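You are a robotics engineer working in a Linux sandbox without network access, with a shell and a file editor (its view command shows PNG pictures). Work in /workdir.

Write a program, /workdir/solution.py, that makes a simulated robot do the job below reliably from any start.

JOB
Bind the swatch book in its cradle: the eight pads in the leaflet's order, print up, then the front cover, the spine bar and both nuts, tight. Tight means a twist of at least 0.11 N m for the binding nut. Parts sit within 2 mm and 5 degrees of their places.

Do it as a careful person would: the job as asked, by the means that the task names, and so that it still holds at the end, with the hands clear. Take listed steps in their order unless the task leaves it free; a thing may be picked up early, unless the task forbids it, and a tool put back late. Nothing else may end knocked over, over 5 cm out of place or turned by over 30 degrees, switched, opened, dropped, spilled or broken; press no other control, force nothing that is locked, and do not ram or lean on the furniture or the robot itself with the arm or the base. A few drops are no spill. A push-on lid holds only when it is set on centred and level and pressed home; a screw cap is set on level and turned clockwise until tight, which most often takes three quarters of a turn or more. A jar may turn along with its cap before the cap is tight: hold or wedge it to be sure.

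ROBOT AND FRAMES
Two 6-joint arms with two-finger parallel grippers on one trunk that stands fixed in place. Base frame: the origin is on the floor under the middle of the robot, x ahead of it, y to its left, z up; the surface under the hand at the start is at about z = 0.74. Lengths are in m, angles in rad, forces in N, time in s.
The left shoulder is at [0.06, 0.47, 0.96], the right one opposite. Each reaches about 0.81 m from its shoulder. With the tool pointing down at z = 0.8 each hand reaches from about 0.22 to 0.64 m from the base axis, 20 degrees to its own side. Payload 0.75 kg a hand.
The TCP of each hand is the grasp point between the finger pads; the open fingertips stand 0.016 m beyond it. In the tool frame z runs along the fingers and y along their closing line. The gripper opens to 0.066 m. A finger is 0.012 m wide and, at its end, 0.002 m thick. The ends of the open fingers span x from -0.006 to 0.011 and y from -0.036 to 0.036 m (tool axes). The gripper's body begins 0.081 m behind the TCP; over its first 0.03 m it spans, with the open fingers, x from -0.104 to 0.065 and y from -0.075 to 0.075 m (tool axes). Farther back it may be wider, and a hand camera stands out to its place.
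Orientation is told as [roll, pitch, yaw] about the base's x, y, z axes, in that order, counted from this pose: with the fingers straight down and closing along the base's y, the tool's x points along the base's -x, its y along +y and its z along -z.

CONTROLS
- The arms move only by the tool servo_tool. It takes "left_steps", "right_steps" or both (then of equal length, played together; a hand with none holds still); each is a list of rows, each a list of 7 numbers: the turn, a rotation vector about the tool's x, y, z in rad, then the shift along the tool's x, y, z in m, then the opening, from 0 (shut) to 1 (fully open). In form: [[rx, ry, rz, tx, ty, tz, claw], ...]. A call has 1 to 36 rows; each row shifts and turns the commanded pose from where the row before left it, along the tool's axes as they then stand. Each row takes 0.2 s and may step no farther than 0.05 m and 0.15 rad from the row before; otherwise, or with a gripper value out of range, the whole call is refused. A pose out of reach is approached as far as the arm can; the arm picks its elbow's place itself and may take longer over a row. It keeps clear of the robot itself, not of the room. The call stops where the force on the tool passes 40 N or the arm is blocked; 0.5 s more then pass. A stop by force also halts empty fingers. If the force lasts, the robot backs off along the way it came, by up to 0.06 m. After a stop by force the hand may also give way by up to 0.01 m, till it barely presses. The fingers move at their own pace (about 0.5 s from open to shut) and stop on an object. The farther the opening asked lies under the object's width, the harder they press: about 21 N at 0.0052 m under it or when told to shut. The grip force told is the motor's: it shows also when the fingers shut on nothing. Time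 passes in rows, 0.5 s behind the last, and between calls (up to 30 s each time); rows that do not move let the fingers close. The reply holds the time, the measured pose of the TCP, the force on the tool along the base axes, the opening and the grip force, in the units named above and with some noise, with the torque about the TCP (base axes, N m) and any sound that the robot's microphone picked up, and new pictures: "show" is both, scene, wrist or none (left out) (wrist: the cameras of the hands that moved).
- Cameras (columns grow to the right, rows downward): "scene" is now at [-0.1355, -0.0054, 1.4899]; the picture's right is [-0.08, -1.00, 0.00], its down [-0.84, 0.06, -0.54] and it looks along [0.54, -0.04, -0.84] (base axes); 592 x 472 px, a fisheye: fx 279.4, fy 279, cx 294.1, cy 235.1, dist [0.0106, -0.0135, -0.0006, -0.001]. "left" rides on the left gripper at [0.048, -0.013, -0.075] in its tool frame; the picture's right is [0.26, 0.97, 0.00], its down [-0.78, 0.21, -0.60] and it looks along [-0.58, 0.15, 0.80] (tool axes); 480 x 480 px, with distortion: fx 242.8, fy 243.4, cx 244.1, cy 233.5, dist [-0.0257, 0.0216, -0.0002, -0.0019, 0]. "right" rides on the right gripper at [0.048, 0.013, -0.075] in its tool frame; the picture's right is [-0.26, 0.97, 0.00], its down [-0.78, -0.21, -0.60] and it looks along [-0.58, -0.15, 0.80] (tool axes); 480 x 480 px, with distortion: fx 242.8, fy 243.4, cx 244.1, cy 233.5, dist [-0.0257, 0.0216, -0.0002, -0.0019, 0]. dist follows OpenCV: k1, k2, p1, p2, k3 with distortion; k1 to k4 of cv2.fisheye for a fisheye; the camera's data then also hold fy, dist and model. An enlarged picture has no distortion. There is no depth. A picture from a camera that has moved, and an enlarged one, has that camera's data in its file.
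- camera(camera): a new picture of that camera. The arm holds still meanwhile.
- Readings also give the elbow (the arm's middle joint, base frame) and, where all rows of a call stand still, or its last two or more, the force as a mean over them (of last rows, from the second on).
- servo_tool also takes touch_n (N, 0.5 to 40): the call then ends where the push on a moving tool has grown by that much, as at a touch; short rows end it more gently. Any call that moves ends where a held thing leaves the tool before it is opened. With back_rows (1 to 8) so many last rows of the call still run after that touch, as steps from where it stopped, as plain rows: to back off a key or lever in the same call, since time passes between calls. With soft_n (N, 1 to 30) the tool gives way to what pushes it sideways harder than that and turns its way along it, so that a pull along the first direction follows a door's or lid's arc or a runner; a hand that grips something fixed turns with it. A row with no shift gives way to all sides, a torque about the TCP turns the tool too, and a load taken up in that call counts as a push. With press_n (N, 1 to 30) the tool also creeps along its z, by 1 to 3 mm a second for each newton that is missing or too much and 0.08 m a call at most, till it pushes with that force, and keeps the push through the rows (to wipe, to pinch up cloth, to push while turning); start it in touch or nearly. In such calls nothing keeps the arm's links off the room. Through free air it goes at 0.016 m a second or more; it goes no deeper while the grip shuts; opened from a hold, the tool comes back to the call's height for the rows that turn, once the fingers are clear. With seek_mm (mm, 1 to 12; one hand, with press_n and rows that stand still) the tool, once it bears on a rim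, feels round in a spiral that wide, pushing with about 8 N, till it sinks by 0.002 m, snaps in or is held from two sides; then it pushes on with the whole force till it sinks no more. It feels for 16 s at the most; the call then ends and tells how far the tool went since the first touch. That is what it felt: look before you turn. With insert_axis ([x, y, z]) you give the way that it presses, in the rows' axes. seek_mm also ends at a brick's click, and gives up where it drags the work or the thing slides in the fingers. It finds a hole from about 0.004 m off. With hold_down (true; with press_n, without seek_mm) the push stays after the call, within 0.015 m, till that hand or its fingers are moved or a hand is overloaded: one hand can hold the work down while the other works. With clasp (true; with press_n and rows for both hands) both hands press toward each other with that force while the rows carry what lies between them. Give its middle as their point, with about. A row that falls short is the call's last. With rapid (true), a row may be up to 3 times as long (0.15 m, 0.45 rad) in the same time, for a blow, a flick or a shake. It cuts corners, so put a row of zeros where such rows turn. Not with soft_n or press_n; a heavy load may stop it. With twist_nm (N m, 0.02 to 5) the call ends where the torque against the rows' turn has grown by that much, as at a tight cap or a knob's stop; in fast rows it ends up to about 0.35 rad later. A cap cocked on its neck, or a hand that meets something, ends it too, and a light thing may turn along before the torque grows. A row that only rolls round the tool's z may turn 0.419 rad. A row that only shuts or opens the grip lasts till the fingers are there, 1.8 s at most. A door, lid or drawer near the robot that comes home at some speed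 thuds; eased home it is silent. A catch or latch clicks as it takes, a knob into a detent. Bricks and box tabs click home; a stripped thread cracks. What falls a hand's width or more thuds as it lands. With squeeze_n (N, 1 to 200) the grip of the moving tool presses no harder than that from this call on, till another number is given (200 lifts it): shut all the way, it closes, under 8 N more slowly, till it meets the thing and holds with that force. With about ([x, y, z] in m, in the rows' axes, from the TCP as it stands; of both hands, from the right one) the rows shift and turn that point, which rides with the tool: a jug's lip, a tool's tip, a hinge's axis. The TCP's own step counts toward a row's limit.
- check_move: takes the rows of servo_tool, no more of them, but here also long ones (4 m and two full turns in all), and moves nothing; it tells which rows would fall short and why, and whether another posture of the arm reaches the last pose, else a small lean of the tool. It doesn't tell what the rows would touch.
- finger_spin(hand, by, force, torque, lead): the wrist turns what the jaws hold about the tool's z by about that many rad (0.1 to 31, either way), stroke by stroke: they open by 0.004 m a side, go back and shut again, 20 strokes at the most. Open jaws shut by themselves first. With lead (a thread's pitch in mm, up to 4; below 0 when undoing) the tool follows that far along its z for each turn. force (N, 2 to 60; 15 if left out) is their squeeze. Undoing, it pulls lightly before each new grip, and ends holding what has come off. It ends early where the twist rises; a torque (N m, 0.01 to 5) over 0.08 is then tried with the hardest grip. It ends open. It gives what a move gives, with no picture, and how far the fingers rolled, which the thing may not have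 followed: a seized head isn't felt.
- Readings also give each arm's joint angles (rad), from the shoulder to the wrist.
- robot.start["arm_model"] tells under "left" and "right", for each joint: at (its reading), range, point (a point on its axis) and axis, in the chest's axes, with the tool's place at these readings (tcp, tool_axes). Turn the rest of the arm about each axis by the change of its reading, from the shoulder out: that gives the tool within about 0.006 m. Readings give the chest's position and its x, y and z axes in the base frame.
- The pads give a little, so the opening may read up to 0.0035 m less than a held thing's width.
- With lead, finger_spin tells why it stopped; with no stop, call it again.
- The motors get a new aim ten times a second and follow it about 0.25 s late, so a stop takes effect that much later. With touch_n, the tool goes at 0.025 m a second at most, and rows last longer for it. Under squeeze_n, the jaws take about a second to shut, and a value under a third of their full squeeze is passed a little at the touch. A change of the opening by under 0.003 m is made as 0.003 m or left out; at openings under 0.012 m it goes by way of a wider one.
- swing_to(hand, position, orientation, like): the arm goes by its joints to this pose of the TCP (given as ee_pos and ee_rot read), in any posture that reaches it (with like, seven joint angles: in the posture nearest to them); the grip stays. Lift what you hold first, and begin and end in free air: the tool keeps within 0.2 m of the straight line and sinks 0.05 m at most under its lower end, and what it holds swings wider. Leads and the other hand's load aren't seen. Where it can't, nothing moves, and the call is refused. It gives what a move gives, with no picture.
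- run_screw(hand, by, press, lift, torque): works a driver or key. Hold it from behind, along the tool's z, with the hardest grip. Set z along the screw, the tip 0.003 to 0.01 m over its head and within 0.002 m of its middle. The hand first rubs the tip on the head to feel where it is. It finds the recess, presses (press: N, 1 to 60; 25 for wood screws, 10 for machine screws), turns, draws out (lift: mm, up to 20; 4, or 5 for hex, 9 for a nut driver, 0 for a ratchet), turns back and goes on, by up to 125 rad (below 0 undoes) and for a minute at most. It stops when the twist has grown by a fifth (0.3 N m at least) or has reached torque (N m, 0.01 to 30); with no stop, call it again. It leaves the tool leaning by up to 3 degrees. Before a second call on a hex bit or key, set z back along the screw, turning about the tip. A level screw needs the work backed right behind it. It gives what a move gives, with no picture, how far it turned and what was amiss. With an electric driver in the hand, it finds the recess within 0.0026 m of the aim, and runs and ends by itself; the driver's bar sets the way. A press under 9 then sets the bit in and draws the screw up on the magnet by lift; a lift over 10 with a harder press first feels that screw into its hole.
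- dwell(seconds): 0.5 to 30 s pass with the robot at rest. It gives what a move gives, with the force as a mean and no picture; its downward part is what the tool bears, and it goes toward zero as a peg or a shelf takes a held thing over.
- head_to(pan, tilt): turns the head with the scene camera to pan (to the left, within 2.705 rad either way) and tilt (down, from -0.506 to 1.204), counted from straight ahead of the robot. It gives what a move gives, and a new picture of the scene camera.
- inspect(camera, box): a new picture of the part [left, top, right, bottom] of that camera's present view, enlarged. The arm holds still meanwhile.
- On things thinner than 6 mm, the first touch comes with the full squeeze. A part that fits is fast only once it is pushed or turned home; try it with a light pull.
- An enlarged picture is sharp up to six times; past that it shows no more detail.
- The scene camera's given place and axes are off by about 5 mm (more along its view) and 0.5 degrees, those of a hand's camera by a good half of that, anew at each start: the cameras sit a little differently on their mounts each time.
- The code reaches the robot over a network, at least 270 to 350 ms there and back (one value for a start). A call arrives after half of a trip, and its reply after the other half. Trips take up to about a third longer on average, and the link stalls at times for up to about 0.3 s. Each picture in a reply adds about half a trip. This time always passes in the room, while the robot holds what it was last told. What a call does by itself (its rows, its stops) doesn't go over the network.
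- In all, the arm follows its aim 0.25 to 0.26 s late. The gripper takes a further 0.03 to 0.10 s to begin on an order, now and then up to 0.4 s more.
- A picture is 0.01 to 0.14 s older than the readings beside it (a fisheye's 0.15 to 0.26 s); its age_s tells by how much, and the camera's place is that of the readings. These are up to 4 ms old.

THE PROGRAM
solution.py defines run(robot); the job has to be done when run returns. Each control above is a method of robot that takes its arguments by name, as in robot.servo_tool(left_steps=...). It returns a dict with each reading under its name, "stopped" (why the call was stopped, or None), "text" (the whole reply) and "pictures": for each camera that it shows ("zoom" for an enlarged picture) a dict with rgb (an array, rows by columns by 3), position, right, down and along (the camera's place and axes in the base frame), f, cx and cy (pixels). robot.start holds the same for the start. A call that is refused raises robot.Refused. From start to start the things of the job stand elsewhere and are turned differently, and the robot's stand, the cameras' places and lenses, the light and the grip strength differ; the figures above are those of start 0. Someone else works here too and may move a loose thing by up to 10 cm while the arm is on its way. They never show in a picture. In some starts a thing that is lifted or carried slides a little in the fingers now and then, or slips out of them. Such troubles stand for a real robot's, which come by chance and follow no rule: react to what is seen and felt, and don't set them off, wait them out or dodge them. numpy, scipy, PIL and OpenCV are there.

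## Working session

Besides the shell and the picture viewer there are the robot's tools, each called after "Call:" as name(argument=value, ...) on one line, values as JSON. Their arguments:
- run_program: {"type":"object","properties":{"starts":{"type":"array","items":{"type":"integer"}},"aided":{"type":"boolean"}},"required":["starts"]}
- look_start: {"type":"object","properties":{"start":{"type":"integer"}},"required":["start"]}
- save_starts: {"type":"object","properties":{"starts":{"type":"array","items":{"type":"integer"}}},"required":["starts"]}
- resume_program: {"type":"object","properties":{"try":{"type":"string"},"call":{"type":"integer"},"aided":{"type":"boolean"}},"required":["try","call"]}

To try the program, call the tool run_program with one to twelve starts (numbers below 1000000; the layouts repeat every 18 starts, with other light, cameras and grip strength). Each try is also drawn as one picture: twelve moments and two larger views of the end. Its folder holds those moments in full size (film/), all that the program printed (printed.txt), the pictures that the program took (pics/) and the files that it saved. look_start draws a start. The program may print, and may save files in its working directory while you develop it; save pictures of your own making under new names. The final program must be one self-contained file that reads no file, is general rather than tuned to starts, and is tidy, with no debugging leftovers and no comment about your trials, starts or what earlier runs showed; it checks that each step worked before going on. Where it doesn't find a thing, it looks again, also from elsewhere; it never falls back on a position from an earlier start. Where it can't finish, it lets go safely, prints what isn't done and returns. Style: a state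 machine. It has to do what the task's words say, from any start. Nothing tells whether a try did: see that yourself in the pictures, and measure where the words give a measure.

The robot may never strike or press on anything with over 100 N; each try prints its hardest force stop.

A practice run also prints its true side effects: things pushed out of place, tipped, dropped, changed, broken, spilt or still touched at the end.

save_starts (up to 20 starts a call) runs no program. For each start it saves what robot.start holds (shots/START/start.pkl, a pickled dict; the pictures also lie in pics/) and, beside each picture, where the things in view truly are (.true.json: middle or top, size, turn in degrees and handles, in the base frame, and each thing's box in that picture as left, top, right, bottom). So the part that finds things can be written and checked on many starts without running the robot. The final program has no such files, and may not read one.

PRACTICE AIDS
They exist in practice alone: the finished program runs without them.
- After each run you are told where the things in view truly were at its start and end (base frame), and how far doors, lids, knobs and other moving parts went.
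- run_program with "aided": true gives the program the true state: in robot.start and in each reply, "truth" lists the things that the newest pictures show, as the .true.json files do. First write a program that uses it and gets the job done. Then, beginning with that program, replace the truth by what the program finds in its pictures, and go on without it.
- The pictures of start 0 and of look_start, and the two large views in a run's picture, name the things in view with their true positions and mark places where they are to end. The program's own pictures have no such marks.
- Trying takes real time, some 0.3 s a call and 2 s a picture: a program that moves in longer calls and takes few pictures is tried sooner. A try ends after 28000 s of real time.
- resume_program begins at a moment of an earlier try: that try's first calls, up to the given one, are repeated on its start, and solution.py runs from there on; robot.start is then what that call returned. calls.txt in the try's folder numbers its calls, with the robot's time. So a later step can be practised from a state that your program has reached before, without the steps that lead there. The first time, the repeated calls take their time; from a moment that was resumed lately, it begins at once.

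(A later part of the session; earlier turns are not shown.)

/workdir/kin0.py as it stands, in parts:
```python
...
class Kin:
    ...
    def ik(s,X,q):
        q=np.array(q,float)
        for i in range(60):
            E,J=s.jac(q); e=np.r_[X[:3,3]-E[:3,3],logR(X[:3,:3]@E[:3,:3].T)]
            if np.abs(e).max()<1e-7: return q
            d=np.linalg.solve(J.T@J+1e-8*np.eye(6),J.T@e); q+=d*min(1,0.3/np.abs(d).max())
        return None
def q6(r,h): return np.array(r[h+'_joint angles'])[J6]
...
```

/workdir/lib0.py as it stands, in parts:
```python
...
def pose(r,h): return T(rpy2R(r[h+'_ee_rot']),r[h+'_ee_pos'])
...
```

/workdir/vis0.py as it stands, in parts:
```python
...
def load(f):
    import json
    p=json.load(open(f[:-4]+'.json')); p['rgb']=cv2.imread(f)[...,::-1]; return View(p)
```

Call:
run_program(starts=[9])

```text
start 9: the program ran to its end; ended at 306 s after 250 calls; force stops 0; side effects: none; picture: runs/006_start9/film.png
truly, at the start (base frame, m): purple swatch pad middle [0.49, -0.215, 0.76], turned -98.0 degrees; blue swatch pad middle [0.416, 0.187, 0.76], turned -89.0 degrees; green swatch pad middle [0.584, 0.191, 0.76], turned -89.0 degrees; yellow swatch pad middle [0.324, -0.19, 0.76], turned -98.0 degrees; orange swatch pad middle [0.332, 0.185, 0.76], turned -89.0 degrees; red swatch pad middle [0.573, -0.227, 0.76], turned -98.0 degrees; pink swatch pad middle [0.5, 0.189, 0.76], turned -89.0 degrees; white swatch pad middle [0.407, -0.203, 0.76], turned -98.0 degrees; front cover middle [0.314, 0.007, 0.759], turned -105.0 degrees; spine bar middle [0.397, -0.015, 0.759], turned -105.0 degrees; binding nut middle [0.387, -0.334, 0.746], turned 117.0 degrees; binding nut middle [0.503, -0.373, 0.746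], turned 95.0 degrees; cover rest middle [0.353, -0.003, 0.749], turned -105.0 degrees; pad rest middle [0.458, 0.188, 0.749], turned -89.0 degrees; back cover middle [0.518, -0.01, 0.791], turned -90.0 degrees; pad rest middle [0.449, -0.209, 0.749], turned -98.0 degrees
truly, at the end (base frame, m): purple swatch pad middle [0.49, -0.215, 0.76], turned -98.0 degrees; blue swatch pad middle [0.416, 0.187, 0.76], turned -89.0 degrees; green swatch pad middle [0.584, 0.191, 0.76], turned -89.0 degrees; yellow swatch pad middle [0.324, -0.19, 0.76], turned -98.0 degrees; orange swatch pad middle [0.332, 0.185, 0.76], turned -89.0 degrees; red swatch pad middle [0.573, -0.227, 0.76], turned -98.0 degrees; pink swatch pad middle [0.5, 0.189, 0.76], turned -89.0 degrees; white swatch pad middle [0.407, -0.203, 0.76], turned -98.0 degrees; front cover middle [0.314, 0.007, 0.759], turned -105.0 degrees; spine bar middle [0.397, -0.015, 0.759], turned -105.0 degrees; binding nut middle [0.387, -0.334, 0.746], turned 117.0 degrees; binding nut middle [0.503, -0.373, 0.746], turned 95.0 degrees; pad rest middle [0.458, 0.188, 0.749], turned -89.0 degrees; back cover middle [0.518, -0.01, 0.791], turned -90.0 degrees; pad rest middle [0.449, -0.209, 0.749], turned -98.0 degrees; cover rest middle [0.353, -0.003, 0.749], turned -105.0 degrees
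```

```bash
cd /workdir; python3 -c "import matplotlib; print(matplotlib.__version__)"; cat > an4.py <<'EOF'
exec(open('lib0.py').read()); exec(open('kin0.py').read())
np.set_printoptions(precision=1)
D=pickle.load(open(f'runs/006_start9/log.pkl','rb')); log=D['log']
for h in ('left','right'):
    K=Kin(D['start'],h)
    Q=np.array([K.ik(pose(l['r'],h),l['qc'][h]) for l in log]); C=np.array([l['qc'][h] for l in log]); Qr=np.array([q6(l['r'],h) for l in log])
    print(h,C[-1]*100)
    for j in range(6):
        i=[k for k,l in enumerate(log) if l['tag']==j]
        print(j,'cmd',' '.join('%.0f'%x for x in (C[i,j]-C[-1,j])*1e3)); print('  act',' '.join('%.0f'%x for x in (Qr[i,j]-C[-1,j])*1e3))
        print('  ik ',' '.join('%.0f'%x for x in (Q[i,j]-C[-1,j])*1e3))
        for o in range(6):
            if o!=j and np.ptp(Qr[i,o])>0.004: print('   other',o,' '.join('%.0f'%x for x in (Qr[i,o]-C[-1,o])*1e3))
    i=[k for k,l in enumerate(log) if l['tag']=='dith']
    print((Qr[i]-C[i])*1e3)
    Pp=np.array([log[k]['r'][h+'_ee_pos'] for k in i]); print('pos std',Pp.std(0)*1e3, np.ptp(Pp,axis=0)*1e3)
EOF
python3 an4.py
```

```text
left [ 49.4  63.4 135.5  65.7  95.2 172.8]
0 cmd 1 2 3 4 5 6 7 8 9 10 9 8 7 6 5 4 3 2 1 0 1 2 3 4 5
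  act -2 -2 -0 2 3 5 5 7 9 9 9 9 9 9 9 9 7 7 7 5 5 5 5 5 5
  ik  -1 -2 1 1 3 5 5 8 8 8 8 8 8 8 8 7 6 6 6 4 4 4 4 4 4
   other 2 5 6 6 8 8 8 8 10 10 10 10 10 10 12 12 12 12 10 10 10 10 10 10 10 10
   other 3 -8 -8 -8 -8 -8 -8 -8 -8 -3 -1 -1 -1 -1 -1 -1 -1 -6 -6 -6 -6 -6 -6 -6 -6 -6
   other 4 -1 -1 -1 -3 -3 -3 -4 -6 -1 -3 -3 -3 -3 -3 -3 -3 -3 -3 -3 -3 -3 -3 -1 -1 -1
   other 5 -4 -4 -0 -0 2 3 3 3 -2 -2 -2 -2 -2 -4 -4 -4 2 2 2 2 2 3 3 3 3
1 cmd 2 4 6 8 10 12 14 16 18 20 22 24 26 28 30 32 34 36 38 40 42 44 42 40 38 36 34 32 30 28 26 24 22 20 18 16 14 12 10 8 6 4 2 0 2 4 6 8 10 12 14 16 18 20 22
  act 10 10 10 14 14 15 15 17 19 22 24 26 26 27 34 36 38 40 41 45 47 47 48 48 48 48 48 48 48 48 48 48 48 47 47 47 45 45 45 43 40 40 34 33 33 33 31 31 31 31 31 31 31 31 31
  ik  10 10 11 13 15 15 16 18 19 22 25 26 26 28 34 37 38 41 42 44 46 47 49 49 50 50 50 49 49 48 49 47 47 48 47 46 46 45 44 44 40 39 34 33 33 33 32 30 31 31 30 31 31 31 31
   other 2 10 10 10 10 10 10 10 10 10 12 12 12 12 17 17 17 15 15 15 15 15 15 15 15 15 15 15 15 13 13 13 10 10 13 13 15 15 13 13 12 12 12 12 12 12 12 12 13 12 12 12 13 12 12 13
   other 3 -6 -4 -4 -4 -4 -4 -3 -3 -1 -1 1 1 1 3 4 3 -1 -1 -3 -1 1 3 3 3 3 3 1 -3 -3 -3 -3 -3 -6 -1 -1 -1 -1 -1 -4 -4 -4 -6 -4 -4 -4 -4 -4 -4 -4 -4 -3 -1 -1 -1 -1
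   other 4 -1 -1 -1 -1 -1 -1 -3 -4 -6 -6 -6 -6 -6 -10 -8 -6 -4 -4 -4 -4 -6 -10 -6 -4 -8 -8 -8 -3 -3 -1 1 3 -1 -6 -6 -6 -6 -1 3 3 3 3 -3 -3 -3 -3 -6 -3 -3 -3 -4 -6 -4 -4 -6
   other 5 -0 -2 -4 3 3 3 2 -0 -4 -4 -7 -5 -5 -7 -7 -5 -4 -5 2 -4 -5 -9 -0 -0 -5 -5 -4 -0 -0 -2 -0 3 5 -4 -4 -4 -4 -0 2 2 2 2 -5 -0 -0 -0 -0 -2 -2 -2 -4 -2 3 3 2
2 cmd 2 4 6 8 10 12 14 16 18 20 22 24 26 28 30 32 34 36 38 40 42 44 42 40 38 36 34 32 30 28 26 24 22 20 18 16 14 12 10 8 6 4 2 0 2 4 6 8 10 12 14 16 18 20 22
  act 13 15 15 15 15 17 19 26 27 31 31 31 36 40 43 43 45 48 48 48 50 55 55 55 55 53 48 46 46 46 40 38 38 38 38 36 36 31 29 29 29 24 24 19 17 17 17 17 19 19 20 26 26 27 27
  ik  13 16 15 15 15 17 18 26 28 31 32 33 35 43 45 44 44 50 49 49 50 55 55 55 55 54 46 47 46 48 40 38 38 37 38 37 36 32 29 31 30 24 22 18 18 17 18 17 18 18 21 26 26 26 28
   other 1 29 29 27 27 27 27 26 26 26 26 24 24 24 24 24 22 22 22 22 22 22 20 20 20 20 20 20 20 20 19 19 19 19 19 19 19 19 19 17 17 17 17 17 17 17 17 17 17 17 17 17 17 17 17 17
   other 3 -3 -3 -3 -3 -3 -3 -3 1 1 -4 -4 -4 -4 -3 -1 1 1 3 3 3 3 3 3 3 3 3 1 -1 -1 -3 -4 -1 1 1 1 -1 -3 -4 -4 -3 -1 -3 -3 -3 -3 -3 -3 -3 -3 -1 -1 1 1 1 1
   other 4 -8 -4 -4 -4 -3 -4 -4 -4 -6 -8 -8 -8 -8 -10 -10 -10 -10 -3 -3 -3 -3 -4 -6 -6 -4 -4 1 -1 -1 -1 1 -3 -6 -6 -6 -6 -6 -6 -4 -8 -8 -6 -6 -3 -3 -3 -3 -6 -4 -4 -4 -6 -4 -4 -4
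   other 5 2 2 2 2 2 -0 -0 -5 -7 7 7 7 3 2 -2 -5 -5 -4 -4 -4 -4 -9 -9 -9 -5 -5 -2 -0 -0 -0 2 -7 -4 -0 -0 -0 -0 2 5 -4 -4 -2 -2 -0 -0 -0 -0 -2 -2 -2 -5 -5 -7 -7 -7
3 cmd 1 3 4 6 7 9 10 12 13 15 13 12 10 9 7 6 4 3 1 0 1 3 4 6 7
  act -4 4 4 6 6 6 6 6 6 11 13 13 13 13 10 10 10 10 8 8 8 4 4 4 4
  ik  -4 6 5 5 5 4 7 7 6 12 12 12 12 11 10 10 10 8 9 9 8 4 4 4 4
   other 2 20 19 19 19 19 19 17 17 17 17 17 17 17 17 17 15 15 15 15 15 15 15 15 13 13
   other 5 5 -2 -2 -2 -2 -2 -2 -2 -2 -4 -4 -4 -4 -4 -4 -4 -4 -4 -4 -4 -4 -4 -2 -2 -2
4 cmd 1 3 4 6 7 9 10 12 13 15 13 12 10 9 7 6 4 3 1 0 1 3 4 6 7
  act -4 -4 -4 -4 -6 -4 -4 -4 6 6 6 6 6 3 3 3 3 3 3 -3 -6 -6 -4 -4 -4
  ik  -5 -7 -5 -5 -6 -7 -4 -4 5 5 7 7 7 1 4 1 3 4 4 -4 -6 -7 -6 -6 -6
   other 2 13 13 13 15 15 15 15 17 17 17 15 15 15 15 15 15 13 13 12 12 12 12 13 13 13
   other 5 -2 -4 -4 -4 -4 -4 -4 -4 -7 -7 -9 -9 -9 -4 -4 -4 -4 -4 -4 -4 -5 -5 -5 -5 -5
5 cmd 2 3 4 6 8 9 10 12 14 15 14 12 10 9 8 6 4 3 2 0 2 3 4 6 8
  act -5 -5 2 3 3 3 3 3 10 10 10 10 10 10 10 10 10 -5 -5 -5 -5 -5 2 2 3
  ik  -6 -6 2 4 5 3 2 2 11 11 11 10 10 11 11 12 12 -7 -7 -5 -5 -7 0 0 4
   other 3 3 3 3 3 3 3 3 3 3 3 3 3 1 -1 -1 -1 -1 4 4 4 3 3 3 3 3
[[ -0.4  26.4  13.3   1.   -3.4  -7.4]
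 [ -0.4  14.4  15.3  -1.   -4.4   1.6]
 [  1.6  26.4   8.3  -3.   -4.4   1.6]
 [  1.6  26.4  15.3   1.   -6.4  -0.4]
 [  1.6  24.4  20.3   3.  -10.4   1.6]
 [  1.6  17.4  13.3  -1.   -8.4  -2.4]
 [  1.6  15.4  19.3   1.  -10.4  -2.4]
 [  1.6  12.4  22.3  -3.   -4.4   1.6]
 [  1.6  17.4  22.3  -4.   -4.4   1.6]
 [  1.6  20.4  13.3   1.   -4.4  -2.4]
 [  1.6  20.4  20.3  -1.   -8.4  -7.4]
 [  2.6  22.4  19.3   1.  -10.4  -5.4]
 [ -2.4  12.4  27.3   3.  -10.4  -7.4]
 [  2.6  10.4  22.3   1.   -8.4  -2.4]
 [  2.6  20.4  15.3  -3.   -6.4   2.6]
 [  1.6  20.4  15.3  -1.   -4.4  -4.4]]
pos std [0.8 0.8 2.1] [3.  3.  6.7]
right [ 34.9  81.1 102.5  61.9 115.6 170.6]
0 cmd 1 2 3 4 5 6 7 8 9 10 9 8 7 6 5 4 3 2 1 0 1 2 3 4 5
  act -2 -2 0 0 2 4 4 5 5 5 5 5 5 5 5 5 5 5 5 5 5 5 4 4 4
  ik  -2 -1 1 1 3 4 4 5 6 6 6 6 6 7 6 6 6 5 5 4 4 5 5 5 5
   other 1 6 6 6 6 6 8 8 8 8 8 9 9 9 11 11 11 13 13 13 13 13 15 15 15 15
   other 2 19 19 19 17 17 17 17 17 17 15 15 13 13 8 8 6 6 5 5 3 3 3 3 3 3
   other 3 -5 -5 -5 -5 -5 -5 -5 -3 -3 -3 -1 -1 -1 -6 -6 -6 -6 -6 -6 -6 -6 -6 -6 -6 -6
   other 4 -1 -1 -1 -2 -4 -6 -6 -6 -8 -2 -1 -1 1 3 3 3 3 3 3 3 3 3 3 3 3
   other 5 -8 -8 -4 -4 -3 -3 -3 -3 -3 -4 -4 -4 -6 6 6 6 4 4 4 4 4 4 4 4 4
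1 cmd 2 4 6 8 10 12 14 16 18 20 22 24 26 28 30 32 34 36 38 40 42 44 42 40 38 36 34 32 30 28 26 24 22 20 18 16 14 12 10 8 6 4 2 0 2 4 6 8 10 12 14 16 18 20 22
  act 15 15 15 18 18 18 18 20 23 25 27 27 27 29 29 35 35 37 37 48 48 48 49 49 49 49 49 49 49 49 48 48 48 48 46 46 46 44 37 37 35 35 32 32 32 30 30 30 30 29 29 29 29 29 29
  ik  17 16 17 18 18 19 19 19 24 26 27 27 25 27 28 36 35 36 38 48 48 49 50 49 49 48 48 49 49 50 49 48 49 47 46 45 47 44 40 36 36 36 34 32 33 32 31 29 30 30 29 28 28 29 28
   other 0 4 4 4 4 4 4 4 4 4 2 2 2 2 2 2 2 2 2 2 2 0 0 0 0 0 0 0 0 0 0 0 0 0 0 0 0 0 0 0 0 0 0 0 0 0 0 0 0 0 0 0 0 0 0 0
   other 2 3 3 3 5 6 13 13 15 13 13 13 19 19 19 20 20 19 19 19 13 12 12 12 13 12 13 13 13 13 17 17 17 17 17 17 19 19 20 22 24 24 24 22 22 22 22 26 26 26 26 31 33 34 33 33
   other 3 -6 -6 -6 -6 -5 -3 -1 -1 -5 -5 -5 -3 -3 -1 -1 -5 -5 -5 -5 -5 -3 -3 -3 -5 -1 -1 -1 -1 -1 -1 -3 -3 -3 -3 -1 -3 -3 -5 -1 -1 -1 -1 -3 -5 -5 -5 -5 -3 -1 -1 1 1 -3 -5 -3
   other 4 3 3 1 1 1 -4 -6 -8 -1 -1 -2 -8 -6 -6 -6 -4 -4 -4 -4 3 5 1 1 1 -1 -1 -1 -1 -1 -2 -2 -2 -2 3 1 -4 -4 -4 -8 -8 -8 -8 -2 -2 -2 -6 -9 -8 -8 -8 -11 -11 -11 -9 -6
   other 5 3 1 -1 1 1 -1 -3 -4 -1 -1 -4 -3 -1 -1 -3 -3 -3 -3 -4 -6 -6 -3 -3 3 -4 -6 -6 -4 -3 -6 -6 -4 -4 -6 -8 -4 -3 1 -6 -6 -6 -6 -1 -1 -1 -1 -4 -4 -4 -4 -10 -11 -6 -6 -6
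2 cmd 2 4 6 8 10 12 14 16 18 20 22 24 26 28 30 32 34 36 38 40 42 44 42 40 38 36 34 32 30 28 26 24 22 20 18 16 14 12 10 8 6 4 2 0 2 4 6 8 10 12 14 16 18 20 22
  act 33 31 34 36 40 47 48 50 50 50 52 57 57 57 57 61 61 62 66 69 69 78 78 75 73 73 73 66 61 61 59 59 59 55 50 47 40 36 36 34 34 34 34 31 31 29 31 34 38 38 47 48 48 48 48
  ik  32 33 34 36 39 46 49 52 51 52 52 58 56 56 56 59 60 64 67 70 68 78 79 75 72 74 73 68 59 60 59 59 60 54 48 48 40 38 37 34 35 35 34 30 30 30 30 34 37 38 46 47 47 49 48
   other 1 27 27 25 23 23 20 20 18 18 18 16 16 16 16 15 15 15 15 15 13 13 13 13 13 11 11 11 11 11 11 11 11 9 9 9 9 9 9 9 9 9 9 9 9 9 9 9 9 9 8 8 8 8 8 8
   other 3 1 1 2 -3 -3 -3 -3 -3 -1 -1 -1 1 -3 -1 -1 1 -5 -1 -1 1 1 2 -1 -3 -3 1 1 1 1 -3 -3 1 1 1 1 -1 -3 -3 -3 -1 -1 -3 -3 -5 -5 -5 -5 -5 -1 -1 1 -3 -3 -3 -3
   other 4 -6 -8 -11 -11 -11 -13 -15 -11 -11 -11 -11 -13 -8 -8 -8 -9 -6 -6 -6 -8 -8 -9 -8 -6 -4 -4 -4 -4 -4 -4 -4 -6 -8 -8 -4 -2 -2 -1 1 1 1 -6 -6 -6 -4 -4 -6 -9 -9 -9 -13 -13 -13 -6 -6
   other 5 -10 -11 -13 -1 -1 -3 -4 -4 -4 -6 -6 -10 -6 -6 -6 -10 -6 -10 -13 -10 -10 -10 -10 -8 -3 -8 -8 -8 -6 -6 -3 -11 -11 -11 -8 -4 -3 -3 -3 -6 -6 -1 -1 4 4 3 3 -1 -4 -4 -11 -8 -8 -8 -8
3 cmd 1 3 4 6 7 9 10 12 13 15 13 12 10 9 7 6 4 3 1 0 1 3 4 6 7
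  act -1 -1 -1 1 1 2 4 4 4 4 4 6 6 6 6 6 6 2 2 2 2 2 2 2 2
  ik  -1 -1 -1 0 0 2 4 6 6 6 6 6 6 6 6 5 5 1 1 1 1 1 1 1 1
   other 2 34 31 29 27 27 27 27 27 27 29 27 27 29 29 29 29 29 29 29 29 29 29 29 29 27
   other 4 -2 -2 -2 -2 -2 -2 -6 -6 -6 -6 -6 -6 -8 -8 -8 -8 -8 -8 -8 -8 -8 -8 -8 -8 -8
   other 5 -8 -8 -8 -1 -1 -1 -4 -4 -4 -4 -4 -4 -4 -4 -4 -8 -8 -8 -8 -8 -8 -8 -8 -8 -8
4 cmd 2 3 4 6 8 9 10 12 14 15 14 12 10 9 8 6 4 3 2 0 2 3 4 6 8
  act -8 -8 -8 -4 -2 -2 -2 -2 3 3 3 3 3 6 6 6 6 6 -8 -8 -8 -8 -8 -8 -8
  ik  -6 -9 -6 -4 -4 -4 -4 -1 1 2 1 1 2 7 8 8 4 4 -8 -8 -8 -8 -8 -9 -6
   other 2 27 27 29 29 29 29 29 31 31 31 33 33 33 29 29 29 27 27 31 31 31 31 31 31 33
   other 3 2 2 2 -3 -3 -3 -3 -3 -1 1 1 1 1 1 -3 -3 -3 -3 -5 -5 -5 -3 -1 -1 -1
   other 5 -8 -8 -8 -3 -3 -3 -3 -3 -10 -11 -11 -11 -11 -8 -4 -4 -3 -3 -3 -3 -3 -3 -4 -4 -4
5 cmd 2 3 4 6 8 9 10 12 14 15 14 12 10 9 8 6 4 3 2 0 2 3 4 6 8
  act -4 -4 -4 -4 -4 -4 3 3 3 3 3 3 3 4 3 4 4 4 4 4 4 3 3 3 4
  ik  -3 -4 -3 -3 -3 -2 4 4 5 4 4 5 5 4 4 4 4 4 4 4 4 4 4 4 4
   other 2 33 31 31 29 29 29 29 29 29 27 27 27 27 27 27 27 27 27 27 27 27 27 27 27 27
   other 3 -1 -1 -1 -1 -1 -1 -1 -1 -1 -1 1 1 1 -1 -3 -3 -3 -3 -3 -3 -3 -3 -3 -3 -3
   other 4 -8 -8 -8 -8 -8 -8 -6 -6 -6 -6 -6 -4 -4 -4 -4 -4 -4 -4 -4 -4 -4 -6 -6 -6 -6
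[[  5.5  18.2  28.7   0.7  -6.4  -9.5]
 [  4.5   4.2  30.7   0.7  -8.4  -9.5]
 [  4.5  15.2  26.7  -3.3  -8.4  -2.5]
 [  0.5  11.2  39.7  -1.3 -13.4  -5.5]
 [  2.5   9.2  32.7   0.7  -8.4 -10.5]
 [  4.5   6.2  35.7  -3.3 -11.4  -5.5]
 [  2.5   6.2  37.7  -1.3 -13.4 -10.5]
 [ -2.5   4.2  32.7  -3.3 -13.4  -7.5]
 [ -1.5   6.2  42.7  -1.3 -13.4  -9.5]
 [  0.5  11.2  33.7   0.7 -11.4 -12.5]
 [  2.5   6.2  47.7   3.7 -18.4 -16.5]
 [  2.5   8.2  33.7  -1.3 -11.4  -9.5]
 [  0.5   6.2  46.7   1.7 -16.4 -17.5]
 [  2.5  -4.8  53.7   0.7 -18.4 -17.5]
 [ -1.5   6.2  47.7   1.7 -11.4 -16.5]
 [  0.5   6.2  53.7   1.7 -23.4 -16.5]]
pos std [1.1 1.2 2.2] [4.3 3.9 7.7]Traceback (most recent call last):
  File "<string>", line 1, in <module>
    import matplotlib; print(matplotlib.__version__)
    ^^^^^^^^^^^^^^^^^
ModuleNotFoundError: No module named 'matplotlib'
```

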